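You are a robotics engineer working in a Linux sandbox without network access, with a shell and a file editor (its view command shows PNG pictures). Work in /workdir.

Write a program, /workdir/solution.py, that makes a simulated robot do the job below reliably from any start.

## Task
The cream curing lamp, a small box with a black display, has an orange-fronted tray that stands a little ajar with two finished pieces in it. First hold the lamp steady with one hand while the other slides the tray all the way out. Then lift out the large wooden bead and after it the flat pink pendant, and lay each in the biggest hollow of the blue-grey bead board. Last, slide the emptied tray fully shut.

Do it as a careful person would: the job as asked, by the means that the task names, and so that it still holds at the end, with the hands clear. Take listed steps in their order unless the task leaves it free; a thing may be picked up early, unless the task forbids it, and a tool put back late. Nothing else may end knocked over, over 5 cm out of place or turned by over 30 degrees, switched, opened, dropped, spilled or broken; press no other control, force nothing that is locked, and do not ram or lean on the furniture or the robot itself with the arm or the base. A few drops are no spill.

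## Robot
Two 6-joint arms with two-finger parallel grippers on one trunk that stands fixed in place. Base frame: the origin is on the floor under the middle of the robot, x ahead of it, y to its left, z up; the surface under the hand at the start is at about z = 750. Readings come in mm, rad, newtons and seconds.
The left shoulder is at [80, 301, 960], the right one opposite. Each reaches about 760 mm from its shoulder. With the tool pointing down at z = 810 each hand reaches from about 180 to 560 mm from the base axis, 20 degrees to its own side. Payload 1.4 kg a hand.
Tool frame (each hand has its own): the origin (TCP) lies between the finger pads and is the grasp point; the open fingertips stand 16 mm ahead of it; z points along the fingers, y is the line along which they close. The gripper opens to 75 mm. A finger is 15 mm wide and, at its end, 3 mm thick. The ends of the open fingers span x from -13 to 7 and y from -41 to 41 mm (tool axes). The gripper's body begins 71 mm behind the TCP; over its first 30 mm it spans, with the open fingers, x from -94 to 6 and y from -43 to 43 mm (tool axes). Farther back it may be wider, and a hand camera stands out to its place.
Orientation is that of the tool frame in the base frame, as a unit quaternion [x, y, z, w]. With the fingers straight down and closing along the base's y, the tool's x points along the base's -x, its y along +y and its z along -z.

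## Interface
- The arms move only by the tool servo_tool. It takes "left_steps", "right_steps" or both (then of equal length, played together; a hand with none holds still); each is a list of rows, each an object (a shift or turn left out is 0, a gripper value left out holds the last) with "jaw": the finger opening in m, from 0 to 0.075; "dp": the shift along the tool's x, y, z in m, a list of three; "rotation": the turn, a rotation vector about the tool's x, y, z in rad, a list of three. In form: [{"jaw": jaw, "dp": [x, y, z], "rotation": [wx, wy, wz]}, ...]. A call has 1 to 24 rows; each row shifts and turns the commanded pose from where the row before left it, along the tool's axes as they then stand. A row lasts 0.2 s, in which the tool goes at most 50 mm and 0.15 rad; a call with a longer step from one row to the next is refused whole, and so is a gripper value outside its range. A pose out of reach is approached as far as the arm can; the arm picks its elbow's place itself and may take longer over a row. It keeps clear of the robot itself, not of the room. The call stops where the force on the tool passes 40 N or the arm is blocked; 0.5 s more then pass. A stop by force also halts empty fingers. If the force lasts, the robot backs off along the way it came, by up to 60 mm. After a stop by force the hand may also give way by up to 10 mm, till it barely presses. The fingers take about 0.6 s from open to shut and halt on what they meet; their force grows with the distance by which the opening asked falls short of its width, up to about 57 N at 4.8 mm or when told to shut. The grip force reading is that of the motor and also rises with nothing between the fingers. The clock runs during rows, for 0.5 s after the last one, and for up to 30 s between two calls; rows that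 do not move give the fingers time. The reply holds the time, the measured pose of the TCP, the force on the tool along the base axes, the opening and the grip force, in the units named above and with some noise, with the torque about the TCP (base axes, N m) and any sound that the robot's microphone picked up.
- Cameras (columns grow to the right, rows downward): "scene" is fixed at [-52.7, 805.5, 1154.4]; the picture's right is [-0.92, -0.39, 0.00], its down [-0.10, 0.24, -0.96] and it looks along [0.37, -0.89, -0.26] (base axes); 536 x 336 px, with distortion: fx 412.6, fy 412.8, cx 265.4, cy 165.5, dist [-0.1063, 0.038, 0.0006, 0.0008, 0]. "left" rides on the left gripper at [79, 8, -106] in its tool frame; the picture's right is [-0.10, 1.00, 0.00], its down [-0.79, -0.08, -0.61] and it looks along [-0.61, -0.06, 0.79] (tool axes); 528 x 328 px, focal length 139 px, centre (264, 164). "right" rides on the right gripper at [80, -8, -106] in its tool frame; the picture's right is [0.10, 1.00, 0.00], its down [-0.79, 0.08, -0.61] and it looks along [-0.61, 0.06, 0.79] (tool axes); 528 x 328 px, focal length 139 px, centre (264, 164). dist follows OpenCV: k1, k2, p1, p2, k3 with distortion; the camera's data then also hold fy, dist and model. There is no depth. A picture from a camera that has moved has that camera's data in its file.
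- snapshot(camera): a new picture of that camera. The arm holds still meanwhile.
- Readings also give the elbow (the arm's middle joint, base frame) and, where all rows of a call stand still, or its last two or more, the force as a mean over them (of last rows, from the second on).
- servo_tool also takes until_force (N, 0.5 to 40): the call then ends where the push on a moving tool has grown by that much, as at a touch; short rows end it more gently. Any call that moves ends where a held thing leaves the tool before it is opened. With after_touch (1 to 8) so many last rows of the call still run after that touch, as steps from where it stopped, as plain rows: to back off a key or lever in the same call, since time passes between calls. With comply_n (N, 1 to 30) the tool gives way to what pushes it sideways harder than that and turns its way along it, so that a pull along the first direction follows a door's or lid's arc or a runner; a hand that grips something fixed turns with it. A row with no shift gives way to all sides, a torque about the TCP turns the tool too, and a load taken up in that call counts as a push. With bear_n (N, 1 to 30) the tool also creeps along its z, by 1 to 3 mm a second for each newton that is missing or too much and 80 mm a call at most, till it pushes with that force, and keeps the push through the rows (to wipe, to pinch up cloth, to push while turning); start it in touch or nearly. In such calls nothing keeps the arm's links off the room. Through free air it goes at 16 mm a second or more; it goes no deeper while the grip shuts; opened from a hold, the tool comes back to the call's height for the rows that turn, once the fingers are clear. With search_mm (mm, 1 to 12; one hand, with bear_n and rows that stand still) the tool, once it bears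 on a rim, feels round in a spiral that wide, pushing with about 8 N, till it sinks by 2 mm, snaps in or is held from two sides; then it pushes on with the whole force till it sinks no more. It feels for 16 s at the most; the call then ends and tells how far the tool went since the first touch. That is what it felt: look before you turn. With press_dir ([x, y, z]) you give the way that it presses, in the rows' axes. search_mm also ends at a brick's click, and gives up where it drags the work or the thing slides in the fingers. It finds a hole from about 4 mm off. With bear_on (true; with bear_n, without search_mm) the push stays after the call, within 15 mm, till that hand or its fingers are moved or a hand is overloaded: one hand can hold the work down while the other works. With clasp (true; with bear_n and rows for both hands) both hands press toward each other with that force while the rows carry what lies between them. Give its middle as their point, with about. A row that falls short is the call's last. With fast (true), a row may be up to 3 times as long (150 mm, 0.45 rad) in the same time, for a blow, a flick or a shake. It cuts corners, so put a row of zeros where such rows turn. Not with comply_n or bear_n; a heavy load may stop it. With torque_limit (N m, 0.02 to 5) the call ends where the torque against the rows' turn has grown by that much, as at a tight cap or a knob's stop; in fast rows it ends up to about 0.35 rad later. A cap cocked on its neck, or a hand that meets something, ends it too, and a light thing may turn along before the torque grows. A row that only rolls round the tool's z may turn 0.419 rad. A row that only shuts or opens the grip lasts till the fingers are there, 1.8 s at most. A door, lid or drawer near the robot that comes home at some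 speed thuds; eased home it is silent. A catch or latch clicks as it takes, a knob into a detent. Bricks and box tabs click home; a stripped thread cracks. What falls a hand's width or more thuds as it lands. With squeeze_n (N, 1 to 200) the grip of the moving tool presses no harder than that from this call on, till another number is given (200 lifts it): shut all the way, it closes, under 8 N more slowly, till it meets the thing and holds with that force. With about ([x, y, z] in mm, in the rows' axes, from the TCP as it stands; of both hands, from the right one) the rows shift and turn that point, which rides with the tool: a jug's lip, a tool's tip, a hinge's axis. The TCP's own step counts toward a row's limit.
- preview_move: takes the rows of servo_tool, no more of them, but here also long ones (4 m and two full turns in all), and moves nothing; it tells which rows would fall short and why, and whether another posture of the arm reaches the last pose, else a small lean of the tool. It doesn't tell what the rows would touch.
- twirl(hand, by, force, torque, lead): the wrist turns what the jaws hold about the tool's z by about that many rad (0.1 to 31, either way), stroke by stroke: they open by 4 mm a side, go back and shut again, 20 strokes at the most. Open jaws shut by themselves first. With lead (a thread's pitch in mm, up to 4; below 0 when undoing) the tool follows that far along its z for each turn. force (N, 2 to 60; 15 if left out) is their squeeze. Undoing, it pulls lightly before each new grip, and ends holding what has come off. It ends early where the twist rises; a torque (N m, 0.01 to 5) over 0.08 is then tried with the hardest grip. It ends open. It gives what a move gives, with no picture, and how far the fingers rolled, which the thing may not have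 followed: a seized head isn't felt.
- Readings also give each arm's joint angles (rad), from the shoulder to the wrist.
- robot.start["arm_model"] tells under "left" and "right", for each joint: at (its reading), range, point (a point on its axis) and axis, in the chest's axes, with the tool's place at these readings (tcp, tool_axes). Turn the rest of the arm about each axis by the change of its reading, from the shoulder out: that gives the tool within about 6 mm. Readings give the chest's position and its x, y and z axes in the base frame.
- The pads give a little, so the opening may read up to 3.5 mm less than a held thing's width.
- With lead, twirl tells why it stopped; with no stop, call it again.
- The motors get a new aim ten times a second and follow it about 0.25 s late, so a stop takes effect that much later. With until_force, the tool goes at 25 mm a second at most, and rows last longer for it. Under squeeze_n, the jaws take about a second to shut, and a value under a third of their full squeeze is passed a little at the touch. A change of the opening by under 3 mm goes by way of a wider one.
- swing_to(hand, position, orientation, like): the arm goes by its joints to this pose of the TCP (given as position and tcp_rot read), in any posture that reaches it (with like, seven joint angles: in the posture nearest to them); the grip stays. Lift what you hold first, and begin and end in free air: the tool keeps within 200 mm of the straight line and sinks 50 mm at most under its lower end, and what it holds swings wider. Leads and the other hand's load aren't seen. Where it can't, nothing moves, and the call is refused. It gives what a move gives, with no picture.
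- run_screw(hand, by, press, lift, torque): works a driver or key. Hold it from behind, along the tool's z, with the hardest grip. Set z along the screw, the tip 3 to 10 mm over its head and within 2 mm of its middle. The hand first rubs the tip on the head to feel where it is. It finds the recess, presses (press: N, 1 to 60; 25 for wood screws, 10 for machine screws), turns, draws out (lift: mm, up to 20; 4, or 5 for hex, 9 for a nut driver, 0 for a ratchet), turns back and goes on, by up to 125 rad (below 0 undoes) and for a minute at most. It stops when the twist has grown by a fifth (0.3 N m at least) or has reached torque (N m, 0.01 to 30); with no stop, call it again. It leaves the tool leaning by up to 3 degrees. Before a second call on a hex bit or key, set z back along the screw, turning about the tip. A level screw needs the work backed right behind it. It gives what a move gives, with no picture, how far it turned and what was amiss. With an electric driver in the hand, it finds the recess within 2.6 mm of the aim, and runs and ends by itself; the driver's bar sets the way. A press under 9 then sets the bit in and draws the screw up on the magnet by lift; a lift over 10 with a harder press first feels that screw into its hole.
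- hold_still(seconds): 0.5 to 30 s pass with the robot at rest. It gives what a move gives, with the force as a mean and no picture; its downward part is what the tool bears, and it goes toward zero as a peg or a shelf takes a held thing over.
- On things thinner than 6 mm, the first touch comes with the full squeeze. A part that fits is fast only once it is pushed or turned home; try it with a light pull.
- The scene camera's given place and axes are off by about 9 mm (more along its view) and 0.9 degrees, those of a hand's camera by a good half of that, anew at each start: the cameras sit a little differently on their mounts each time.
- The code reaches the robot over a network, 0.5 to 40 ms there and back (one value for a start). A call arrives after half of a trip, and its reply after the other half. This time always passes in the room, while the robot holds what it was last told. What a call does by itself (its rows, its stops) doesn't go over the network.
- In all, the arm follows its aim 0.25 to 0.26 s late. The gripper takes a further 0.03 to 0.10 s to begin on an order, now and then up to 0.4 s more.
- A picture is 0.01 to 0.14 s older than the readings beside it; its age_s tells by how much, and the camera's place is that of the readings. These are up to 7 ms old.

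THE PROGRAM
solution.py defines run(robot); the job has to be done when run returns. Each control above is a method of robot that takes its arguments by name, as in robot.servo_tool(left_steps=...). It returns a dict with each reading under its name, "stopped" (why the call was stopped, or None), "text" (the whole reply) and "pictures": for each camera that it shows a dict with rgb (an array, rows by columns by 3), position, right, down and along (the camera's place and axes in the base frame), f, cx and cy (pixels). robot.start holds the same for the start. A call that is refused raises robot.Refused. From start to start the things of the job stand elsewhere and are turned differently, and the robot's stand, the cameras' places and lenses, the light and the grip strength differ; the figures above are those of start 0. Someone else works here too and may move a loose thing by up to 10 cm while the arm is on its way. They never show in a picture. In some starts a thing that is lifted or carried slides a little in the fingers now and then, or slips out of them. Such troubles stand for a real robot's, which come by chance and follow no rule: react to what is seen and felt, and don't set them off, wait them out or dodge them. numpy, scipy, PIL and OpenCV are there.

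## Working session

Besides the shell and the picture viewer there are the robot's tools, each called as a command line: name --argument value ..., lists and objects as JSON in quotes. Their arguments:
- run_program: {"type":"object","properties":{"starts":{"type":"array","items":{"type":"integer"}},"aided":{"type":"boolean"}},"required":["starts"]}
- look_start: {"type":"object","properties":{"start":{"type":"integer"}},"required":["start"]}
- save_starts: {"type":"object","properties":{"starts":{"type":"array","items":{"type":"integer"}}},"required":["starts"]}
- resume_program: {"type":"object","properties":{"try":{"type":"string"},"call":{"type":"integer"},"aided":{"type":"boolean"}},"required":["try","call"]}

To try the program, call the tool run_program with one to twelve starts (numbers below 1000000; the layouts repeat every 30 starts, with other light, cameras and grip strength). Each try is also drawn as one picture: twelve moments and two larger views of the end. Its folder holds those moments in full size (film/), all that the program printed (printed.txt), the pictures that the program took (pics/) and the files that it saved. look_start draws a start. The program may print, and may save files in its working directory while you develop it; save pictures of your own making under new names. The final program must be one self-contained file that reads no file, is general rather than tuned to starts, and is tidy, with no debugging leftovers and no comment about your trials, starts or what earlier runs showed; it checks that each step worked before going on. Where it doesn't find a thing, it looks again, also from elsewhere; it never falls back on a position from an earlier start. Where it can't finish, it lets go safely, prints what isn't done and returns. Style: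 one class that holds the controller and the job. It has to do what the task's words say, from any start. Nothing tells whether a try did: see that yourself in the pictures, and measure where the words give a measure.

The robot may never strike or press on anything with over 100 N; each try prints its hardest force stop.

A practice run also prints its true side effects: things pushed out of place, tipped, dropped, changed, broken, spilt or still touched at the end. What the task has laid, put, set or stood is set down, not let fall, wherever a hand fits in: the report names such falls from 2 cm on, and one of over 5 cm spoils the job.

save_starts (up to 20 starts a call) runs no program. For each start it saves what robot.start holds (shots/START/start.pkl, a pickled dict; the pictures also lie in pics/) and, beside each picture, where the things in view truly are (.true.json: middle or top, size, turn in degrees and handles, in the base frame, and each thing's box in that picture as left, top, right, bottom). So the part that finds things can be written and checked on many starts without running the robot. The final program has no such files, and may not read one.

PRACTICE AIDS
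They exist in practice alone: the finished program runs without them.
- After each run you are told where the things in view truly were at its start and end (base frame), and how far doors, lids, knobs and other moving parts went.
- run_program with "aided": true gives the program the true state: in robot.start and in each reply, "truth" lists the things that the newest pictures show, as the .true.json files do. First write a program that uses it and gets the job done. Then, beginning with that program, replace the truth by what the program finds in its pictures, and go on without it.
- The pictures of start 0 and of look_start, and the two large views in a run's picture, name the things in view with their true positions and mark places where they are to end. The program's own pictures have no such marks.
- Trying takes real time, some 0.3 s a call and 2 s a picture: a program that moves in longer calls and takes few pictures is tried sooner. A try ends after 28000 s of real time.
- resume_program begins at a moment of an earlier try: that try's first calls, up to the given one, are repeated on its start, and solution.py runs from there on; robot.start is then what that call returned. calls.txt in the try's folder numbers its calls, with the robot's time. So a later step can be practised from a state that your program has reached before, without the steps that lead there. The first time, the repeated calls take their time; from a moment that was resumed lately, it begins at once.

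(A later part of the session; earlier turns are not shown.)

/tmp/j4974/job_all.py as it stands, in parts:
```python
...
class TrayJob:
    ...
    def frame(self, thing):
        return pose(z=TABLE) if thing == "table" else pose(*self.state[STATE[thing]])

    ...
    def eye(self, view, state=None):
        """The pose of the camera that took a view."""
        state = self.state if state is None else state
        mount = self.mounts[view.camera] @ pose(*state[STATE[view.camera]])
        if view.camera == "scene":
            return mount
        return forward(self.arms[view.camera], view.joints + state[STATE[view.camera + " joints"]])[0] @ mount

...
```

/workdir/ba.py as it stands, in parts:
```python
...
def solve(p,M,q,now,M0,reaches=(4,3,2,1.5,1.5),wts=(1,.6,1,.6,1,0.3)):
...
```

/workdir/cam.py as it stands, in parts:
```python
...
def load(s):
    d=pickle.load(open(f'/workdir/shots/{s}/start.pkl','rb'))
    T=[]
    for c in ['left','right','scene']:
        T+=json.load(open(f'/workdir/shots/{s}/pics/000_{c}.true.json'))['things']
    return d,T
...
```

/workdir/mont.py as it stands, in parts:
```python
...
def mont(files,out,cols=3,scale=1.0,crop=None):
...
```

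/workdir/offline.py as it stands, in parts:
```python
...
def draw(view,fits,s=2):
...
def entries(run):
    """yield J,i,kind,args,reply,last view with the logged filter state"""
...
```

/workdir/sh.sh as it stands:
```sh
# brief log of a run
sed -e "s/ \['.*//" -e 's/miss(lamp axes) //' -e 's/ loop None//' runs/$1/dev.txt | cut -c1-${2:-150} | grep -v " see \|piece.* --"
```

run_program --starts '[6,13,14,15,16,17,18,19]' --aided true

```text
start 6: the program ran to its end; ended at 216 s after 115 calls; force stops 0; side effects: none; picture: runs/019_start6/film.png
truly, at the start (base frame, mm): uv resin lamp middle [383.0, 171.0, 790.0], turned -4.0 degrees; uv lamp tray middle [380.0, 129.0, 768.0], slid to 20.0 (shut 0.0, open 95.0); large wooden bead middle [358.0, 131.0, 771.0], turned -4.0 degrees; near bead board big well top [443.0, -68.0, 754.0], turned 23.0 degrees; resin pendant middle [395.0, 133.0, 766.0], turned -4.0 degrees; uv lamp start key middle [420.0, 138.0, 829.0], slid to -0.0 (shut 0.0, open 2.0); uv resin lamp cord middle [346.0, 287.0, 769.0]; white triangle scoop middle [391.0, -185.0, 770.0], turned -130.0 degrees; uv resin lamp plug middle [440.0, 320.0, 771.0], turned -90.0 degrees; near bead board middle [461.0, -109.0, 757.0], turned 23.0 degrees; metal bangle middle [525.0, 260.0, 753.0], turned -90.0 degrees; clear elastic spool middle [558.0, -87.0, 770.0], turned 23.0 degrees; resin pendant middle [513.0, 355.0, 752.0], turned -60.0 degrees; resin pendant middle [523.0, 389.0, 752.0], turned -85.0 degrees; hair claw jaw middle [526.0, -326.0, 767.0], turned to -0.0 degrees (shut 0.0, open 38.0); orange segment hair claw middle [527.0, -323.0, 757.0], turned -90.0 degrees
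truly, at the end (base frame, mm): uv resin lamp middle [383.0, 171.0, 790.0], turned -4.0 degrees; uv lamp tray middle [381.0, 149.0, 768.0], slid to -0.0 (shut 0.0, open 95.0); large wooden bead middle [412.0, -84.0, 761.0], turned 25.0 degrees; near bead board big well top [443.0, -68.0, 754.0], turned 23.0 degrees; resin pendant middle [461.0, -56.0, 756.0], turned -1.0 degrees; uv resin lamp cord middle [346.0, 287.0, 769.0]; uv resin lamp plug middle [440.0, 320.0, 771.0], turned -90.0 degrees; lid middle [505.0, -475.0, 815.0], turned -90.0 degrees; lid middle [505.0, -550.0, 815.0], turned -90.0 degrees; jar of blue pony beads middle [505.0, -475.0, 784.0], turned -90.0 degrees; white triangle scoop middle [391.0, -185.0, 770.0], turned -130.0 degrees; jar of lilac round beads middle [505.0, -550.0, 784.0], turned -90.0 degrees; resin pendant middle [513.0, 355.0, 752.0], turned -60.0 degrees; resin pendant middle [523.0, 389.0, 752.0], turned -85.0 degrees; uv lamp start key middle [421.0, 138.0, 829.0], slid to -0.0 (shut 0.0, open 2.0); hair claw jaw middle [526.0, -326.0, 767.0], turned to -0.0 degrees (shut 0.0, open 38.0)
truly, parts that move: uv lamp tray slides from 0 (shut) to 95 (open) mm: 20 at the start, -0 to 95 on the way, -0 at the end; uv lamp start key slides from 0 (shut) to 2 (open) mm: -0 at the start, -0 to -0 on the way, -0 at the end; hair claw jaw turns from 0 (shut) to 38 (open) degrees: -0 at the start, -0 to -0 on the way, -0 at the end; cleaner start key slides from 0 (shut) to 2 (open) mm: -0 at the start, -0 to -0 on the way, -0 at the end; dial turns from 0 (shut) to 355 (open) degrees: 0 at the start, 0 to 0 on the way, 0 at the end; cleaner lid turns from 0 (shut) to 102 (open) degrees: -0 at the start, -0 to -0 on the way, -0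 at the end
The job is done.

start 13: the program ran to its end; ended at 443 s after 231 calls; force stops 0; side effects: uv lamp plug tipped; picture: runs/019_start13/film.png
truly, at the start (base frame, mm): uv resin lamp middle [386.0, 127.0, 790.0], turned 141.0 degrees; uv lamp tray middle [412.0, 160.0, 768.0], slid to 20.0 (shut 0.0, open 95.0); large wooden bead middle [429.0, 146.0, 771.0], turned 141.0 degrees; near bead board big well top [559.0, -220.0, 754.0], turned 175.0 degrees; resin pendant middle [397.0, 165.0, 766.0], turned 141.0 degrees; uv lamp start key middle [373.0, 175.0, 829.0], slid to -0.0 (shut 0.0, open 2.0); uv resin lamp plug middle [385.0, -9.0, 771.0], turned -90.0 degrees; uv resin lamp cord middle [398.0, 9.0, 772.0]; clear elastic spool middle [467.0, -149.0, 770.0], turned 175.0 degrees; resin pendant middle [613.0, 254.0, 752.0], turned -60.0 degrees; resin pendant middle [623.0, 289.0, 752.0], turned -85.0 degrees; metal bangle middle [625.0, 160.0, 753.0], turned -90.0 degrees; near bead board middle [563.0, -175.0, 757.0], turned 175.0 degrees
truly, at the end (base frame, mm): uv resin lamp middle [385.0, 127.0, 790.0], turned 140.0 degrees; uv lamp tray middle [401.0, 147.0, 768.0], slid to 4.1 (shut 0.0, open 95.0); large wooden bead middle [538.0, -217.0, 761.0], turned 89.0 degrees; near bead board big well top [559.0, -220.0, 754.0], turned 175.0 degrees; resin pendant middle [575.0, -220.0, 756.0], turned 45.0 degrees; uv lamp start key middle [373.0, 176.0, 829.0], slid to -0.0 (shut 0.0, open 2.0); clear elastic spool middle [467.0, -149.0, 770.0], turned 175.0 degrees; lid middle [605.0, -575.0, 815.0], turned -90.0 degrees; resin pendant middle [623.0, 289.0, 752.0], turned -85.0 degrees; hair claw jaw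 middle [626.0, -426.0, 767.0], turned to -0.0 degrees (shut 0.0, open 38.0); jar of blue pony beads middle [605.0, -575.0, 784.0], turned -90.0 degrees; resin pendant middle [613.0, 254.0, 752.0], turned -60.0 degrees
truly, parts that move: uv lamp tray slides from 0 (shut) to 95 (open) mm: 20 at the start, 3.6 to 95 on the way, 4.1 at the end; uv lamp start key slides from 0 (shut) to 2 (open) mm: -0 at the start, -0 to -0 on the way, -0 at the end; dial turns from 0 (shut) to 355 (open) degrees: 0 at the start, 0 to 0 on the way, 0 at the end; hair claw jaw turns from 0 (shut) to 38 (open) degrees: -0 at the start, -0 to -0 on the way, -0 at the end; cleaner start key slides from 0 (shut) to 2 (open) mm: -0 at the start, -0 to -0 on the way, -0 at the end; cleaner lid turns from 0 (shut) to 102 (open) degrees: -0 at the start, -0 to -0 on the way, -0 at the end
Trouble: the bead is no longer where it was.
Not done: shut the tray; see that the bead still lies in the big hollow; see that the pendant still lies in the big hollow.

start 14: the program ran to its end; ended at 314 s after 155 calls; force stops 0; side effects: none; picture: runs/019_start14/film.png
truly, at the start (base frame, mm): uv resin lamp middle [535.0, 115.0, 790.0], turned -59.0 degrees; uv lamp tray middle [499.0, 93.0, 768.0], slid to 20.0 (shut 0.0, open 95.0); large wooden bead middle [488.0, 112.0, 771.0], turned -59.0 degrees; near bead board big well top [630.0, -165.0, 754.0], turned -126.0 degrees; resin pendant middle [511.0, 83.0, 766.0], turned -59.0 degrees; hair claw jaw middle [425.0, -320.0, 767.0], turned to -0.0 degrees (shut 0.0, open 38.0); clear elastic spool middle [521.0, -207.0, 770.0], turned -126.0 degrees; lid middle [304.0, -410.0, 815.0], turned -135.0 degrees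; orange segment hair claw middle [427.0, -318.0, 757.0], turned -135.0 degrees; cotton drawstring pouch middle [426.0, -331.0, 752.0], its own corners [[416.0, -254.0, 756.0], [348.0, -325.0, 756.0], [427.0, -404.0, 750.0], [494.0, -344.0, 752.0]], 100% lying open; uv lamp start key middle [530.0, 65.0, 829.0], slid to -0.0 (shut 0.0, open 2.0); jar of blue pony beads middle [304.0, -410.0, 784.0], turned -135.0 degrees; near bead board middle [594.0, -138.0, 757.0], turned -126.0 degrees; pouch drawstring middle [407.0, -401.0, 752.0]; lid middle [251.0, -463.0, 815.0], turned -135.0 degrees; white triangle scoop middle [615.0, -37.0, 770.0], turned 80.0 degrees
truly, at the end (base frame, mm): uv resin lamp middle [536.0, 115.0, 790.0], turned -59.0 degrees; uv lamp tray middle [517.0, 104.0, 768.0], slid to -0.0 (shut 0.0, open 95.0); large wooden bead middle [615.0, -188.0, 761.0], turned -83.0 degrees; near bead board big well top [630.0, -165.0, 754.0], turned -126.0 degrees; resin pendant middle [644.0, -147.0, 756.0], turned -69.0 degrees; lid middle [251.0, -463.0, 815.0], turned -135.0 degrees; lid middle [304.0, -410.0, 815.0], turned -135.0 degrees; jar of lilac round beads middle [251.0, -463.0, 784.0], turned -135.0 degrees; jar of blue pony beads middle [304.0, -410.0, 784.0], turned -135.0 degrees; teaspoon middle [318.0, -481.0, 757.0], turned -131.0 degrees; kitchen scale middle [184.0, -629.0, 759.0], turned -135.0 degrees; kitchen scale tare button middle [84.0, -607.0, 769.0], slid to -0.0 (shut 0.0, open 2.0); hair claw jaw middle [425.0, -320.0, 767.0], turned to -0.0 degrees (shut 0.0, open 38.0); cotton drawstring pouch middle [426.0, -331.0, 752.0], its own corners [[416.0, -254.0, 756.0], [348.0, -325.0, 756.0], [427.0, -404.0, 750.0], [494.0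, -344.0, 752.0]], 100% lying open; orange segment hair claw middle [427.0, -318.0, 757.0], turned -135.0 degrees; jade bead strand middle [431.0, -616.0, 760.0]
truly, parts that move: uv lamp tray slides from 0 (shut) to 95 (open) mm: 20 at the start, -0 to 95 on the way, -0 at the end; hair claw jaw turns from 0 (shut) to 38 (open) degrees: -0 at the start, -0 to -0 on the way, -0 at the end; uv lamp start key slides from 0 (shut) to 2 (open) mm: -0 at the start, -0 to -0 on the way, -0 at the end; tweezer arm turns from 0 (shut) to 8 (open) degrees: -0 at the start, -0 to -0 on the way, -0 at the end; kitchen scale tare button slides from 0 (shut) to 2 (open) mm: -0 at the start, -0 to -0 on the way, -0 at the end
Trouble: the board is not to be seen where it was.
Trouble: the board is not to be seen where it was.
The job is done.

start 15: the program ran to its end; ended at 220 s after 118 calls; force stops 0; side effects: none; picture: runs/019_start15/film.png
truly, at the start (base frame, mm): uv resin lamp middle [288.0, 51.0, 790.0], turned 173.0 degrees; uv lamp tray middle [293.0, 93.0, 768.0], slid to 20.1 (shut 0.0, open 95.0); large wooden bead middle [315.0, 90.0, 771.0], turned 172.0 degrees; near bead board big well top [457.0, -191.0, 754.0], turned -173.0 degrees; resin pendant middle [278.0, 89.0, 766.0], turned 172.0 degrees; uv resin lamp plug middle [382.0, -6.0, 778.0], turned -103.0 degrees; clear elastic spool middle [352.0, -140.0, 770.0], turned -173.0 degrees; uv resin lamp cord middle [359.0, -25.0, 763.0]; uv lamp start key middle [252.0, 86.0, 829.0], slid to -0.0 (shut 0.0, open 2.0); near bead board middle [452.0, -146.0, 757.0], turned -173.0 degrees; white triangle scoop middle [540.0, -92.0, 770.0], turned 33.0 degrees; metal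 bangle middle [525.0, 260.0, 753.0], turned -90.0 degrees; hair claw jaw middle [526.0, -326.0, 767.0], turned to -0.0 degrees (shut 0.0, open 38.0); resin pendant middle [513.0, 355.0, 752.0], turned -60.0 degrees; orange segment hair claw middle [527.0, -323.0, 757.0], turned -90.0 degrees; pouch drawstring middle [581.0, -283.0, 753.0]
truly, at the end (base frame, mm): uv resin lamp middle [289.0, 50.0, 790.0], turned 173.0 degrees; uv lamp tray middle [291.0, 72.0, 768.0], slid to -0.0 (shut 0.0, open 95.0); large wooden bead middle [437.0, -193.0, 761.0], turned -179.0 degrees; near bead board big well top [458.0, -191.0, 754.0], turned -173.0 degrees; resin pendant middle [481.0, -187.0, 756.0], turned 113.0 degrees; lid middle [505.0, -475.0, 815.0], turned -90.0 degrees; lid middle [505.0, -550.0, 815.0], turned -90.0 degrees; jar of blue pony beads middle [505.0, -475.0, 784.0], turned -90.0 degrees; resin pendant middle [513.0, 355.0, 752.0], turned -60.0 degrees; resin pendant middle [523.0, 389.0, 752.0], turned -85.0 degrees; jar of lilac round beads middle [505.0, -550.0, 784.0], turned -90.0 degrees; uv lamp start key middle [252.0, 85.0, 829.0], slid to -0.0 (shut 0.0, open 2.0); hair claw jaw middle [526.0, -326.0, 767.0], turned to -0.0 degrees (shut 0.0, open 38.0); clear elastic spool middle [352.0, -140.0, 770.0], turned -173.0 degrees; orange segment hair claw middle [527.0, -323.0, 757.0], turned -90.0 degrees; cotton drawstring pouch middle [535.0, -333.0, 752.0], its own corners [[474.0, -286.0, 756.0], [476.0, -384.0, 756.0], [587.0, -384.0, 750.0], [592.0, -295.0, 752.0]], 100% lying open
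truly, parts that move: uv lamp tray slides from 0 (shut) to 95 (open) mm: 20.1 at the start, -0 to 95 on the way, -0 at the end; uv lamp start key slides from 0 (shut) to 2 (open) mm: -0 at the start, -0 to -0 on the way, -0 at the end; hair claw jaw turns from 0 (shut) to 38 (open) degrees: -0 at the start, -0 to -0 on the way, -0 at the end; dial turns from 0 (shut) to 355 (open) degrees: 0 at the start, 0 to 0 on the way, 0 at the end; cleaner start key slides from 0 (shut) to 2 (open) mm: -0 at the start, -0 to -0 on the way, -0 at the end; cleaner lid turns from 0 (shut) to 102 (open) degrees: -0 at the start, -0 to -0 on the way, -0 at the end
The job is done.

start 16: the program ran to its end; ended at 263 s after 129 calls; force stops 0; side effects: none; picture: runs/019_start16/film.png
truly, at the start (base frame, mm): uv resin lamp middle [569.0, 121.0, 790.0], turned -87.0 degrees; uv lamp tray middle [527.0, 119.0, 768.0], slid to 20.0 (shut 0.0, open 95.0); large wooden bead middle [526.0, 141.0, 771.0], turned -87.0 degrees; near bead board big well top [462.0, -266.0, 754.0], turned 129.0 degrees; clear elastic spool middle [448.0, -150.0, 770.0], turned 129.0 degrees; near bead board middle [496.0, -238.0, 757.0], turned 129.0 degrees; hair claw jaw middle [425.0, -390.0, 767.0], turned to -0.0 degrees (shut 0.0, open 38.0); orange segment hair claw middle [427.0, -389.0, 757.0], turned -135.0 degrees; cotton drawstring pouch middle [426.0, -402.0, 752.0], its own corners [[416.0, -325.0, 756.0], [348.0, -396.0, 756.0], [427.0, -475.0, 750.0], [493.0, -415.0, 752.0]], 100% lying open; lid middle [304.0, -481.0, 815.0], turned -135.0 degrees
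truly, at the end (base frame, mm): uv resin lamp middle [569.0, 121.0, 790.0], turned -87.0 degrees; uv lamp tray middle [547.0, 120.0, 768.0], slid to -0.0 (shut 0.0, open 95.0); large wooden bead middle [470.0, -282.0, 761.0], turned -167.0 degrees; near bead board big well top [462.0, -266.0, 754.0], turned 129.0 degrees; resin pendant middle [452.0, -251.0, 756.0], turned -106.0 degrees; lid middle [304.0, -481.0, 815.0], turned -135.0 degrees; lid middle [251.0, -534.0, 815.0], turned -135.0 degrees; jar of blue pony beads middle [304.0, -481.0, 784.0], turned -135.0 degrees; jar of lilac round beads middle [251.0, -534.0, 784.0], turned -135.0 degrees; teaspoon middle [318.0, -552.0, 757.0], turned -131.0 degrees; hair claw jaw middle [425.0, -390.0, 767.0], turned to -0.0 degrees (shut 0.0, open 38.0); pouch drawstring middle [407.0, -472.0, 752.0]; cotton drawstring pouch middle [426.0, -402.0, 752.0], its own corners [[416.0, -325.0, 756.0], [348.0, -396.0, 756.0], [427.0, -475.0, 750.0], [493.0, -415.0, 752.0]], 100% lying open; orange segment hair claw middle [427.0, -389.0, 757.0], turned -135.0 degrees; kitchen scale middle [184.0, -700.0, 759.0], turned -135.0 degrees; kitchen scale tare button middle [84.0, -678.0, 769.0], slid to -0.0 (shut 0.0, open 2.0)
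truly, parts that move: uv lamp tray slides from 0 (shut) to 95 (open) mm: 20 at the start, -0 to 95 on the way, -0 at the end; hair claw jaw turns from 0 (shut) to 38 (open) degrees: -0 at the start, -0 to -0 on the way, -0 at the end; uv lamp start key slides from 0 (shut) to 2 (open) mm: -0 at the start, -0 to -0 on the way, -0 at the end; kitchen scale tare button slides from 0 (shut) to 2 (open) mm: -0 at the start, -0 to -0 on the way, -0 at the end
The job is done.

start 17: the program ran to its end; ended at 241 s after 122 calls; force stops 0; side effects: none; picture: runs/019_start17/film.png
truly, at the start (base frame, mm): uv resin lamp middle [300.0, 28.0, 790.0], turned 134.0 degrees; uv lamp tray middle [330.0, 57.0, 768.0], slid to 20.0 (shut 0.0, open 95.0); large wooden bead middle [346.0, 41.0, 771.0], turned 134.0 degrees; near bead board big well top [572.0, -141.0, 754.0], turned -79.0 degrees; resin pendant middle [316.0, 64.0, 766.0], turned 134.0 degrees; uv resin lamp cord middle [243.0, -74.0, 779.0]; uv resin lamp plug middle [290.0, -106.0, 771.0], turned -90.0 degrees; uv lamp start key middle [294.0, 78.0, 829.0], slid to -0.0 (shut 0.0, open 2.0); white triangle scoop middle [468.0, -66.0, 770.0], turned 128.0 degrees; near bead board middle [528.0, -150.0, 757.0], turned -79.0 degrees; metal bangle middle [525.0, 210.0, 753.0], turned -90.0 degrees; resin pendant middle [513.0, 304.0, 752.0], turned -60.0 degrees; clear elastic spool middle [530.0, -250.0, 770.0], turned -79.0 degrees; resin pendant middle [523.0, 339.0, 752.0], turned -85.0 degrees
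truly, at the end (base frame, mm): uv resin lamp middle [300.0, 28.0, 790.0], turned 134.0 degrees; uv lamp tray middle [316.0, 43.0, 768.0], slid to -0.0 (shut 0.0, open 95.0); large wooden bead middle [573.0, -162.0, 761.0], turned 30.0 degrees; near bead board big well top [572.0, -141.0, 754.0], turned -79.0 degrees; resin pendant middle [560.0, -123.0, 756.0], turned 69.0 degrees; lid middle [505.0, -525.0, 815.0], turned -90.0 degrees; jar of blue pony beads middle [505.0, -525.0, 784.0], turned -90.0 degrees; hair claw jaw middle [526.0, -376.0, 767.0], turned to -0.0 degrees (shut 0.0, open 38.0); lid middle [505.0, -600.0, 815.0], turned -90.0 degrees; orange segment hair claw middle [527.0, -373.0, 757.0], turned -90.0 degrees; cotton drawstring pouch middle [535.0, -383.0, 752.0], its own corners [[474.0, -336.0, 756.0], [476.0, -434.0, 756.0], [587.0, -434.0, 750.0], [592.0, -345.0, 752.0]], 100% lying open; jar of lilac round beads middle [505.0, -600.0, 784.0], turned -90.0 degrees; uv resin lamp plug middle [290.0, -106.0, 771.0], turned -90.0 degrees; resin pendant middle [523.0, 339.0, 752.0], turned -85.0 degrees; clear elastic spool middle [530.0, -250.0, 770.0], turned -79.0 degrees; resin pendant middle [513.0, 304.0, 752.0], turned -60.0 degrees
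truly, parts that move: uv lamp tray slides from 0 (shut) to 95 (open) mm: 20 at the start, -0 to 95 on the way, -0 at the end; uv lamp start key slides from 0 (shut) to 2 (open) mm: -0 at the start, -0 to -0 on the way, -0 at the end; dial turns from 0 (shut) to 355 (open) degrees: 0 at the start, 0 to 0 on the way, 0 at the end; hair claw jaw turns from 0 (shut) to 38 (open) degrees: -0 at the start, -0 to -0 on the way, -0 at the end; tweezer arm turns from 0 (shut) to 8 (open) degrees: -0 at the start, -0 to -0 on the way, -0 at the end; cleaner start key slides from 0 (shut) to 2 (open) mm: -0 at the start, -0 to -0 on the way, -0 at the end
The job is done.

start 18: the program ran to its end; ended at 278 s after 146 calls; force stops 0; side effects: none; picture: runs/019_start18/film.png
truly, at the start (base frame, mm): uv resin lamp middle [570.0, 94.0, 790.0], turned -77.0 degrees; uv lamp tray middle [529.0, 84.0, 768.0], slid to 20.0 (shut 0.0, open 95.0); large wooden bead middle [524.0, 106.0, 771.0], turned -77.0 degrees; near bead board big well top [412.0, -178.0, 754.0], turned 72.0 degrees; resin pendant middle [537.0, 71.0, 766.0], turned -77.0 degrees; near bead board middle [455.0, -192.0, 757.0], turned 72.0 degrees; clear elastic spool middle [503.0, -104.0, 770.0], turned 72.0 degrees; white triangle scoop middle [466.0, -294.0, 770.0], turned -82.0 degrees; uv lamp start key middle [549.0, 48.0, 829.0], slid to -0.0 (shut 0.0, open 2.0); hair claw jaw middle [354.0, -390.0, 767.0], turned to -0.0 degrees (shut 0.0, open 38.0); orange segment hair claw middle [356.0, -389.0, 757.0], turned -135.0 degrees; cotton drawstring pouch middle [355.0, -402.0, 752.0], its own corners [[346.0, -325.0, 756.0], [277.0, -396.0, 756.0], [356.0, -475.0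, 750.0], [423.0, -415.0, 752.0]], 100% lying open; lid middle [233.0, -481.0, 815.0], turned -135.0 degrees; pouch drawstring middle [336.0, -472.0, 752.0]; jar of blue pony beads middle [233.0, -481.0, 784.0], turned -135.0 degrees; uv resin lamp cord middle [664.0, 180.0, 769.0]
truly, at the end (base frame, mm): uv resin lamp middle [570.0, 93.0, 790.0], turned -77.0 degrees; uv lamp tray middle [549.0, 89.0, 768.0], slid to 0.0 (shut 0.0, open 95.0); large wooden bead middle [418.0, -160.0, 761.0], turned -38.0 degrees; near bead board big well top [412.0, -178.0, 754.0], turned 72.0 degrees; resin pendant middle [405.0, -200.0, 756.0], turned -139.0 degrees; lid middle [233.0, -481.0, 815.0], turned -135.0 degrees; lid middle [180.0, -534.0, 815.0], turned -135.0 degrees; jar of blue pony beads middle [233.0, -481.0, 784.0], turned -135.0 degrees; jar of lilac round beads middle [180.0, -534.0, 784.0], turned -135.0 degrees; hair claw jaw middle [354.0, -390.0, 767.0], turned to -0.0 degrees (shut 0.0, open 38.0); pouch drawstring middle [336.0, -472.0, 752.0]; cotton drawstring pouch middle [355.0, -402.0, 752.0], its own corners [[346.0, -325.0, 756.0], [277.0, -396.0, 756.0], [356.0, -475.0, 750.0], [423.0, -415.0, 752.0]], 100% lying open; orange segment hair claw middle [356.0, -389.0, 757.0], turned -135.0 degrees; teaspoon middle [248.0, -551.0, 757.0], turned -131.0 degrees; pouch drawstring middle [423.0, -399.0, 753.0]; white triangle scoop middle [466.0, -294.0, 770.0], turned -82.0 degrees
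truly, parts that move: uv lamp tray slides from 0 (shut) to 95 (open) mm: 20 at the start, -0 to 95 on the way, 0 at the end; uv lamp start key slides from 0 (shut) to 2 (open) mm: -0 at the start, -0 to -0 on the way, -0 at the end; hair claw jaw turns from 0 (shut) to 38 (open) degrees: -0 at the start, -0 to -0 on the way, -0 at the end; tweezer arm turns from 0 (shut) to 8 (open) degrees: -0 at the start, -0 to -0 on the way, -0 at the end; cleaner lid turns from 0 (shut) to 102 (open) degrees: -0 at the start, -0 to -0 on the way, -0 at the end; cleaner start key slides from 0 (shut) to 2 (open) mm: -0 at the start, -0 to -0 on the way, -0 at the end
Trouble: the fingers missed the pendant.
The job is done.

start 19: the program ran to its end; ended at 254 s after 130 calls; force stops 0; side effects: none; picture: runs/019_start19/film.png
truly, at the start (base frame, mm): uv resin lamp middle [534.0, 114.0, 790.0], turned -89.0 degrees; uv lamp tray middle [492.0, 113.0, 768.0], slid to 20.0 (shut 0.0, open 95.0); near bead board big well top [458.0, -164.0, 754.0], turned 40.0 degrees; uv lamp start key middle [504.0, 74.0, 829.0], slid to -0.0 (shut 0.0, open 2.0); near bead board middle [487.0, -199.0, 757.0], turned 40.0 degrees; white triangle scoop middle [442.0, -292.0, 770.0], turned -114.0 degrees; clear elastic spool middle [574.0, -149.0, 770.0], turned 40.0 degrees; hair claw jaw middle [354.0, -390.0, 767.0], turned to -0.0 degrees (shut 0.0, open 38.0); orange segment hair claw middle [356.0, -389.0, 757.0], turned -135.0 degrees; cotton drawstring pouch middle [355.0, -402.0, 752.0], its own corners [[346.0, -325.0, 756.0], [277.0, -396.0, 756.0], [356.0, -475.0, 750.0], [423.0, -415.0, 752.0]], 100% lying open; lid middle [233.0, -481.0,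 815.0], turned -135.0 degrees
truly, at the end (base frame, mm): uv resin lamp middle [534.0, 114.0, 790.0], turned -89.0 degrees; uv lamp tray middle [512.0, 114.0, 768.0], slid to -0.0 (shut 0.0, open 95.0); large wooden bead middle [432.0, -186.0, 761.0], turned -163.0 degrees; near bead board big well top [458.0, -164.0, 754.0], turned 40.0 degrees; resin pendant middle [470.0, -153.0, 756.0], turned -107.0 degrees; lid middle [233.0, -481.0, 815.0], turned -135.0 degrees; lid middle [180.0, -534.0, 815.0], turned -135.0 degrees; jar of blue pony beads middle [233.0, -481.0, 784.0], turned -135.0 degrees; hair claw jaw middle [354.0, -390.0, 767.0], turned to -0.0 degrees (shut 0.0, open 38.0); jar of lilac round beads middle [180.0, -534.0, 784.0], turned -135.0 degrees; cotton drawstring pouch middle [355.0, -402.0, 752.0], its own corners [[346.0, -325.0, 756.0], [277.0, -396.0, 756.0], [356.0, -475.0, 750.0], [423.0, -415.0, 752.0]], 100% lying open; orange segment hair claw middle [356.0, -389.0, 757.0], turned -135.0 degrees; teaspoon middle [248.0, -551.0, 757.0], turned -131.0 degrees; white triangle scoop middle [442.0, -292.0, 770.0], turned -114.0 degrees; ash pearl box middle [407.0, -636.0, 769.0], turned -134.0 degrees; jade bead strand middle [361.0, -686.0, 760.0]
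truly, parts that move: uv lamp tray slides from 0 (shut) to 95 (open) mm: 20 at the start, -0 to 95 on the way, -0 at the end; uv lamp start key slides from 0 (shut) to 2 (open) mm: -0 at the start, -0 to -0 on the way, -0 at the end; hair claw jaw turns from 0 (shut) to 38 (open) degrees: -0 at the start, -0 to -0 on the way, -0 at the end; cleaner start key slides from 0 (shut) to 2 (open) mm: -0 at the start, -0 to -0 on the way, -0 at the end; tweezer arm turns from 0 (shut) to 8 (open) degrees: -0 at the start, -0 to -0 on the way, -0 at the end
The job is done.
```

```bash
cd /workdir && sh sh.sh 019_start13 130 | grep -v "lower\|piece\|gripped\|pick \|lay " | tail -32; grep "see.*lamp" runs/019_start13/dev.txt | tail -14 | cut -c1-100; cat t20.py; python3 t20.py 019_start13 | tail -30
```

```text
[32 t52] hold right [-0.6  0.3  0.2] F [ 0.8 -0.2  7.3] slant 12.8 w 0.0
[41 t60] hook left [ 0.4 -0.8  1.2] F [-0.8  0.7  1.7] slant 5.0 w 40.0
[43 t63] under way left [-1.1 -4.1  1.1] F [ 3.5  3.6 -0.4] slant 3.9 w 40.0
[46 t68] leaned left [-0.9  2.   0.9] F [1.4 3.9 1.6] slant 2.6 w 40.1
[106 t133] direct right 0.1 0.2 0.1 0.2
>>> Trouble: the bead is no longer where it was.
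[122 t153] direct right 0.1 0.2 0.1 0.2
[215 t248] direct right 0.2 0.3 0.4 0.3
[260 t308] shut plan 0.5 left [-23.8  39.5  -3.1   0.1  -0.3   0.1   0. ]
[260 t308] shut plan 138.2 right [-39.5  45.2  -0.8   0.5   0.1   0.3  -0.3]
[266 t319] front left [-0.   0.8 -1.7] F [-1.3 -2.2  2.1] slant 20.0 w 0.0
[270 t328] leaned left [0.4 0.3 0.8] F [-1.1 -3.1 -0.9] slant 18.6 w 0.0
[276 t333] shut plan 0.5 left [-22.3  38.6  -3.1  -0.   -0.3   0.1  -0. ]
[276 t333] shut plan 49.9 right [-41.4  46.    2.9  -0.1   0.4   0.2   0. ]
[283 t345] front left [ 1.7  1.3 -2.6] F [-0.   0.4  1.6] slant 20.4 w 0.0
[286 t348] leaned left [1.6 0.5 0.7] F [-8.  -5.9  0. ] slant 17.7 w 0.0
[292 t354] shut plan 0.5 left [-22.9  38.   -3.1   0.1  -0.3   0.1   0. ]
[292 t354] shut plan 95.6 right [-45.4  40.9   2.9  -0.    0.   -0.    0.3]
[298 t366] front left [-0.3  1.9  0.4] F [-0.7  1.3  2.3] slant 19.3 w 0.0
[301 t369] leaned left [0.4 0.1 1. ] F [-4.1 -3.7 -0.1] slant 18.4 w 0.0
[307 t374] shut plan 0.6 left [-23.2  37.5  -2.8  -0.1  -0.3   0.1  -0.1]
[307 t374] shut plan 85.3 right [-26.9  45.1  -3.1   0.1   0.5   0.3   0. ]
[313 t386] front left [-1.5 -0.5  1.4] F [1.4 0.5 1.4] slant 22.8 w 0.7
[316 t390] leaned left [0.3 1.6 2.6] F [-4.9 -4.9 -1.5] slant 18.4 w 0.6
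[322 t395] shut plan 0.5 left [24.8 37.9 -2.  -0.2 -0.1 -0.   0. ]
[322 t395] shut plan 59.4 right [-39.4  42.9   2.9  -0.2   0.4   0.1  -0. ]
[328 t408] front left [ 0.2 -0.4 -0.4] F [0.5 0.  1.4] slant 13.2 w 0.1
[331 t411] leaned left [0.2 0.8 0.9] F [-3.1 -5.7 -1.6] slant 12.4 w 0.0
[337 t420] shut plan 0.4 left [-19.9  39.5  -3.1   0.1  -0.3   0.   -0. ]
[337 t420] shut plan 96.0 right [-42.5  41.8   3.   -0.1  -0.   -0.2   0.1]
[343 t432] front left [-1.4 -0.  -1.3] F [-0.6 -0.2  0.9] slant 18.1 w 0.1
[346 t435] leaned left [0.1 1.1 1.2] F [-4.5 -3.6 -1.8] slant 17.1 w 0.0
[211 t248] see left lamp -- 1.00/2/0.00/d3 trav None 95.0
[251 t296] see right lamp -- 0.00/0/0.00/d0 trav None 94.2
[259 t308] see left lamp OK 0.96/84/0.94/d24 trav 94.4 94.2
[262 t311] see left lamp OK 0.79/70/0.91/d4 trav 94.8 94.2
[275 t333] see left lamp OK 0.96/84/0.95/d7 trav 4.2 4.2
[278 t336] see left lamp OK 0.95/83/0.86/d2 trav 4.3 4.2
[291 t354] see left lamp OK 0.94/83/0.96/d3 trav 3.8 3.8
[294 t357] see left lamp OK 0.90/79/0.88/d3 trav 4.2 3.8
[306 t374] see left lamp OK 0.92/80/0.95/d11 trav 3.3 4.0
[309 t378] see left lamp OK 0.94/81/0.91/d5 trav None 4.0
[321 t395] see left lamp OK 0.94/83/0.94/d10 trav 3.8 4.1
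[324 t400] see left lamp OK 0.98/82/0.94/d2 trav 4.3 4.1
[336 t420] see left lamp OK 0.94/83/0.96/d2 trav 3.9 4.0
[339 t424] see left lamp OK 0.91/77/0.85/d4 trav 4.0 4.0
import pickle,sys
for run in sys.argv[1:]:
  log=pickle.load(open(f'runs/{run}/log.pkl','rb')); t=0; last=None; print(run)
  for i,(n,k,r) in enumerate(log):
    t=r.get('time_s',t)
    if r.get('pictures'):
        T={t['name']:t for t in r.get('truth',[]) or []}
        o=[(n[-5:],T[n]['centre'],T[n].get('yaw')) for n in ('uv resin lamp','uv resin lamp plug','uv resin lamp cord') if n in T]
        if o!=last and len(o)>1: print(i,round(t),list(r['pictures']),*o)
        last=o
019_start13
0 0 ['scene', 'right', 'left'] (' lamp', [386.0, 127.0, 790.0], 141.0) (' plug', [385.0, -9.0, 771.0], -90.0) (' cord', [398.0, 9.0, 772.0], None)
234 277 ['right'] (' lamp', [385.0, 127.0, 790.0], 141.0) (' cord', [394.0, 7.0, 764.0], None)
251 296 ['right'] (' lamp', [385.0, 127.0, 790.0], 141.0) (' plug', [350.0, 17.0, 772.0], -180.0) (' cord', [394.0, 7.0, 764.0], None)
275 333 ['left'] (' lamp', [385.0, 127.0, 790.0], 140.0) (' plug', [352.0, 34.0, 778.0], 165.0) (' cord', [390.0, 23.0, 794.0], None)
291 354 ['left'] (' lamp', [385.0, 127.0, 790.0], 140.0) (' plug', [352.0, 35.0, 778.0], 165.0) (' cord', [390.0, 23.0, 794.0], None)
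```

View /workdir/runs/019_start13/film.png

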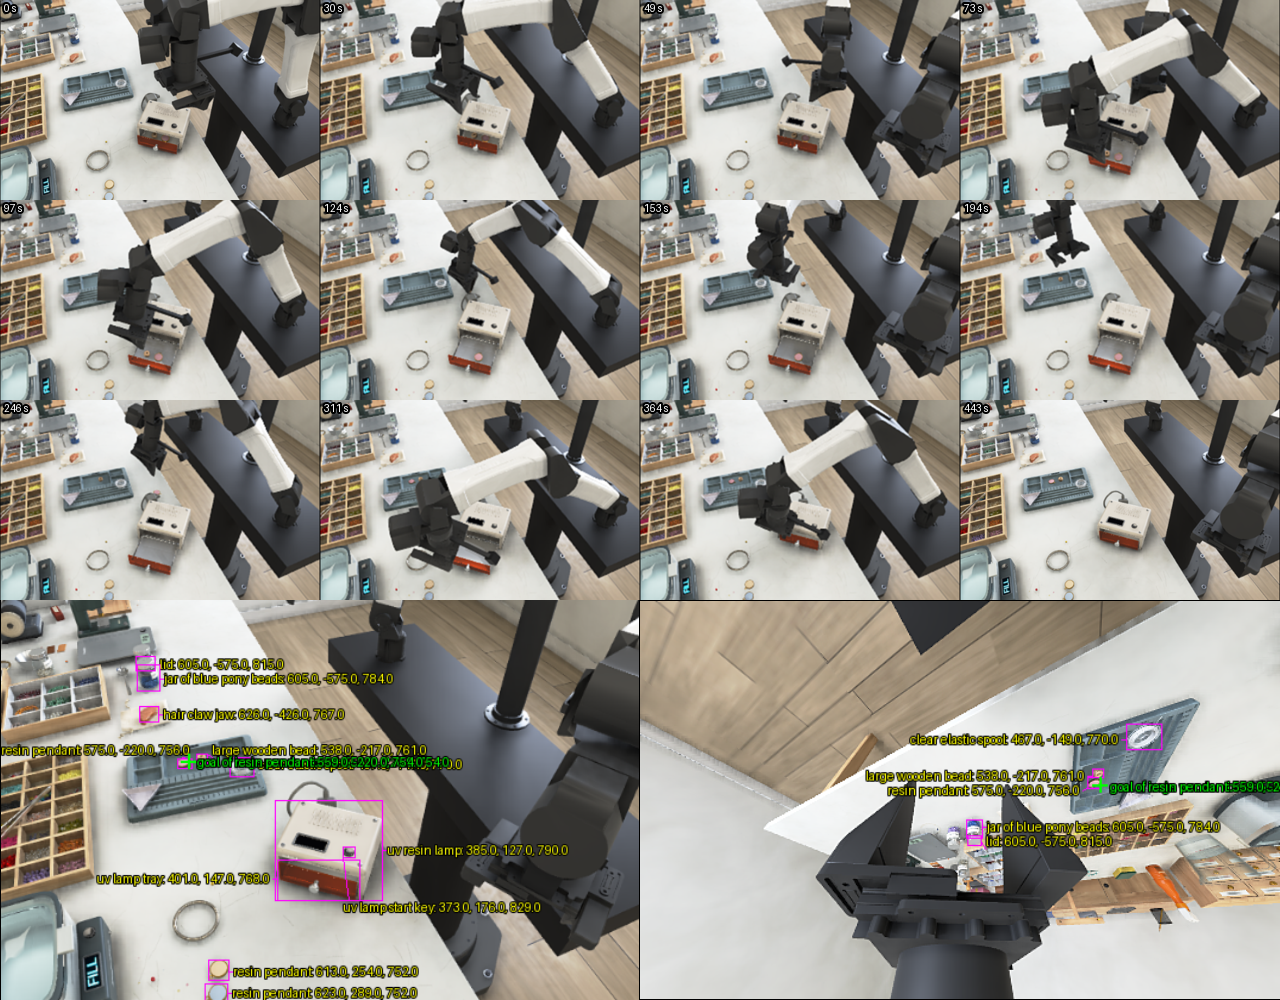

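```bash
cd /workdir && sh sh.sh 019_start13 130 | sed -n '/relay/p;/\[10[0-9] /p;/\[1[12][0-9] /p;/\[2[0-4][0-9] /p' | cut -c1-120; cat > t34.py <<'EOF'
"""pictures of a run at log indices: run i1 i2 ... (crop option c=x,y,w,h)"""
import pickle,sys,numpy as np,cv2
from mont import mont
log=pickle.load(open(f'runs/{sys.argv[1]}/log.pkl','rb')); ims=[]
for a in sys.argv[2:]:
    i=int(a)
    while not log[i][2].get('pictures'): i-=1
    for c,p in log[i][2]['pictures'].items():
        im=p['rgb'][:328,:528].copy(); cv2.putText(im,f'{i} {c}',(4,14),0,.5,(255,255,0),1); ims.append(im); break
mont(ims,'/tmp/a.png',2 if len(ims)<=4 else 3,1.5 if len(ims)<=4 else 1)
EOF
cat mont.py; python3 t34.py 019_start13 112 213 218 222
```

```text
[65 t92] relay left 0.1 0.2 0.1 0.2 [360. -70.   0.]
[105 t133] piece left bead table [365.5 -74.9   0. ] err [-5.5  2.1 -7. ] 1
[106 t133] direct right 0.1 0.2 0.1 0.2
[110 t144] piece right bead table [362.5 -71.2   0. ] err [-8.5  5.8 -7. ] 1
[121 t153] piece right bead table [295.6 -89.2   0. ] err [-6.4  3.8 -7. ] 1
[122 t153] direct right 0.1 0.2 0.1 0.2
[124 t158] piece right bead table [295.3 -90.1   0. ] err [-6.7  2.9 -7. ] 1
[127 t160] piece right bead table [295.7 -91.8   0. ] err [-6.3  1.2 -7. ] 1
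[174 t209] relay left 1.0 0.2 0.1 0.2 [340. -60.   0.]
[201 t239] lower left [-0.  -1.3 -3. ] F [-0.4 -0.3  3.6] slant 11.5 w 25.7
[203 t240] lower left [ 1.   0.3 -3.1] F [-0.2 -0.2  4.1] slant 11.5 w 25.7
[205 t241] lay left [ 0.5  0.5 -3.1] F [ 1.9 -0.3  1.3] slant 11.5 w 25.7
[214 t248] piece left pendant table [337.9 -57.6   0. ] loop 140.0 err [-4.1  0.4 -2. ] 1
[215 t248] direct right 0.2 0.3 0.4 0.3
[218 t258] piece right pendant table [338.5 -54.1   0. ] loop 140.0 err [-3.5  3.9 -2. ] 1
[221 t260] piece right pendant table [339.7 -54.    0. ] loop 140.0 err [-2.3  4.  -2. ] 1
[225 t265] lower right [-1.1 -1.4 -0.5] F [-0.1  1.4  2.5] slant 17.2 w 43.5
[227 t266] pick right [-0.3 -1.5 -0.6] F [0.4 0.5 1.2] slant 17.2 w 43.5
[229 t268] gripped right [-0.4 -0.3 -0.7] F [-0.  -0.3  0. ] slant 17.2 w 25.7
[238 t279] piece right bead big hollow [19.7 43.8  4. ] err [ 0.1 10.1 -7.1] 1
[242 t284] lower right [-0.7  0.3 -0.9] F [-0.7 -0.4  1.9] slant 17.2 w 25.7
[244 t284] lay right [-0.7 -0.2  0.1] F [4.5 5.3 0.3] slant 17.2 w 25.7
import sys,numpy as np
from PIL import Image, ImageDraw
def mont(files,out,cols=3,scale=1.0,crop=None):
    ims=[]
    for f in files:
        im=Image.open(f).convert('RGB') if isinstance(f,str) else Image.fromarray(f)
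        if crop: im=im.crop(crop)
        im=im.resize((int(im.width*scale),int(im.height*scale)),Image.BICUBIC)
        if isinstance(f,str): ImageDraw.Draw(im).text((2,2),f[-34:],fill=(255,255,0))
        ims.append(im)
    w=max(i.width for i in ims);h=max(i.height for i in ims)
    rows=(len(ims)+cols-1)//cols
    M=Image.new('RGB',(w*cols,h*rows))
    for k,i in enumerate(ims): M.paste(i,((k%cols)*w,(k//cols)*h))
    M.save(out)
if __name__=='__main__':
    mont(sys.argv[4:],sys.argv[1],int(sys.argv[2]),float(sys.argv[3]))
```

View /tmp/a.png

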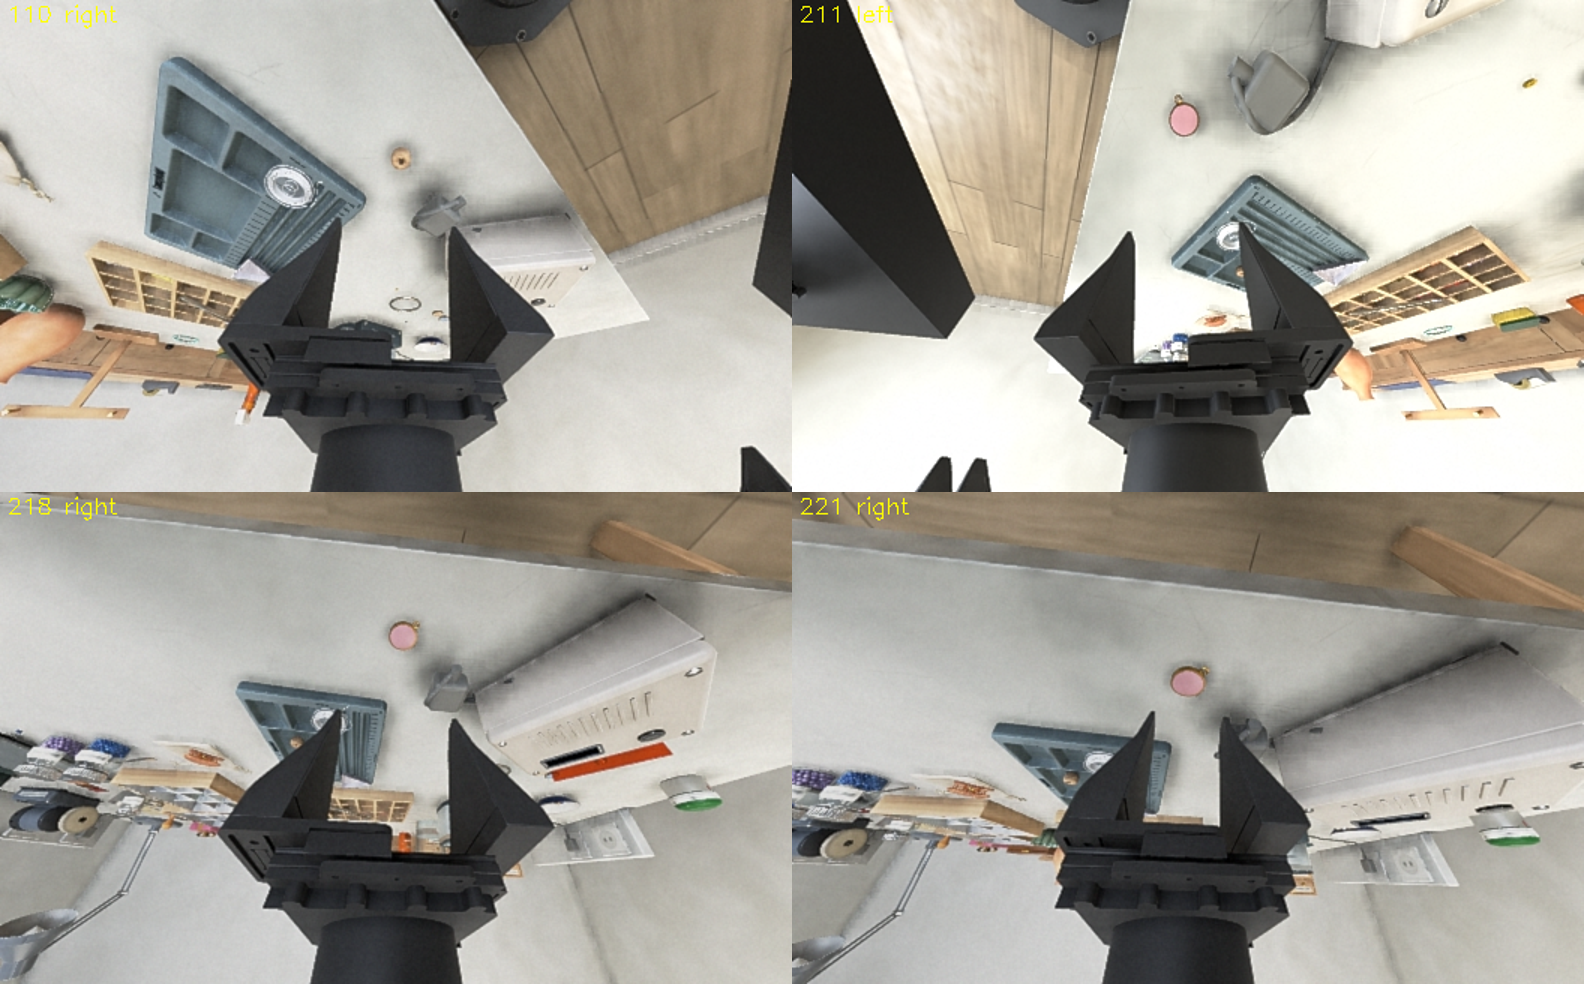

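```bash
cd /workdir && grep -B5 -A3 "Trouble" runs/019_start14/dev.txt | sed -e "s/ \['.*//" | cut -c1-110; echo; sh sh.sh 019_start18 130 | grep -B9 -A9 Trouble
```

```text
[135 t160] pick right miss(lamp axes) [-0.6  1.2 -0.9] F [ 0.4 -6.4  1.1] slant 28.6 w 43.8
[137 t162] gripped right miss(lamp axes) [-0.4  0.1 -0.4] F [-0.4 -5.2  0.8] slant 28.6 w 25.8
[142 t169] see right board -- 0.38/24/0.27/d263
[144 t169] see scene board -- 0.67/57/0.55/d7
[146 t169] see left board -- 0.62/33/0.41/d6
>>> Trouble: the board is not to be seen where it was.
[151 t182] see left board OK 0.85/90/0.46/d2
[152 t182] piece left bead --
[156 t193] see right board -- 0.18/10/0.05/d189
[158 t193] see scene board -- 0.70/62/0.56/d7
[160 t193] see left board -- 0.62/33/0.42/d5
>>> Trouble: the board is not to be seen where it was.
[165 t206] see left board OK 0.83/87/0.51/d1
[166 t206] piece left bead --
[170 t216] see right board -- 0.50/28/0.52/d291

[116 t148] piece right pendant tray [  13.3 -114.2   14. ] loop 90.0 err [-4.9  8.8 -4.7] 1
[117 t148] piece right bead big hollow [20.3 43.2  4. ] err [ 2.7  5.4 -6.5] 1
[123 t152] piece right pendant tray [  15.7 -115.6   14. ] loop 90.0 err [-6.6  6.7 -4.7] 1
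[124 t152] direct right 1.0 0.4 0.2 0.4
[127 t157] piece right pendant tray [  15.2 -114.1   14. ] loop 280.0 err [-4.6  7.6 -4.6] 1
[131 t159] piece right pendant tray [  16.7 -107.6   14. ] loop 320.0 err [ 2.   7.8 -4.6] 1
[139 t168] lower right [-1.4 -0.9 -1.1] F [ 2.  -3.3  1.6] slant 22.9 w 43.0
[141 t168] pick right [-0.7 -2.2 -3. ] F [-0.8 -0.5  0.3] slant 22.9 w 43.0
[143 t171] gripped right [-0.8 -2.1 -2. ] F [ 1.6 -4.6  0.3] slant 22.9 w 0.0
>>> Trouble: the fingers missed the pendant.
[152 t182] piece right pendant tray [  12.6 -130.7   14. ] loop 30.0 err [-3.7  7.3 -4.3] 1
[153 t182] direct right 5.0 0.3 0.1 0.3
[168 t199] lower right [ 1.5 -1.9 -4.8] F [0.1 0.1 1. ] slant 17.2 w 42.7
[170 t200] lower right [ 0.3 -1.2 -2.7] F [0.  0.6 0.8] slant 17.2 w 42.7
[172 t201] lower right [ 0.6 -0.6 -1.2] F [ 0.2 -0.6  2. ] slant 17.2 w 42.7
[174 t202] pick right [ 1.4 -1.3 -1.8] F [ 2.2 -4.   1.1] slant 17.2 w 42.7
[176 t204] gripped right [ 0.5 -1.8 -1.8] F [-0.4  0.7 -0.3] slant 17.2 w 25.8
[185 t214] piece right bead big hollow [19.9 43.7  4. ] err [ 3.1  4.3 -7.3] 1
[189 t218] lower right [ 1.7 -0.2 -1.6] F [ 0.2 -0.1  1.9] slant 17.2 w 25.8
```

```bash
cd /workdir && grep "\[13[0-1] \|\[12[6-7] " runs/019_start18/dev.txt | cut -c1-200; sed -n '/\[170 /,/\[200 /p' runs/019_start14/dev.txt | sed -e "s/ \['.*//" | cut -c1-110 | head -8; python3 - <<'EOF'
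from offline import *
ims=[]
for run,idx in(('019_start14',(142,156,151)),('019_start18',(130,))):
  for J,i,n,k,r,v in entries(run):
    if n=='state' and i-1 in idx:
        fr=np.linalg.solve(J.eye(v),J.frame(k['thing'])); f=SimpleNamespace(frame=fr,travel=J.travel if k['thing']=='lamp' else None)
        ims.append(draw(v,[(k['thing'],f)],2)[:440,130:930])
    if i>max(idx)+2: break
mont(ims,'/tmp/a.png',2,1)
EOF
```

```text
[126 t157] see right lamp OK 0.64/49/0.95/d4 trav 97.2 94.9
[127 t157] piece right pendant tray [  15.2 -114.1   14. ] loop 280.0 err [-4.6  7.6 -4.6] 1 ['0.26 -0.10 0.93 1.00 0.01 0.22 0.03']
[130 t159] see right lamp -- 0.84/29/0.00/d17g trav None 94.9
[131 t159] piece right pendant tray [  16.7 -107.6   14. ] loop 320.0 err [ 2.   7.8 -4.6] 1 ['0.33 0.00 0.78 0.91 0.12 0.28 0.05']
[170 t216] see right board -- 0.50/28/0.52/d291
[172 t216] see scene board OK 0.70/63/0.56/d7
[175 t219] see right board -- 0.61/45/0.51/d40
[177 t219] see right board -- 0.68/50/0.50/d27
[179 t219] see scene board OK 0.76/48/0.58/d4
[180 t219] piece right bead big hollow [19.3 54.   4. ] loop None err [24.  23.7 -7. ] 1
[186 t226] lower right miss(lamp axes) [ 0.2  1.1 -0.3] F [ -4.3 -13.2   1.6] slant 34.4 w 25.8
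[188 t226] lay right miss(lamp axes) [ 0.   0.4 -1.5] F [-0.2  0.1 -0.1] slant 34.4 w 25.8
```

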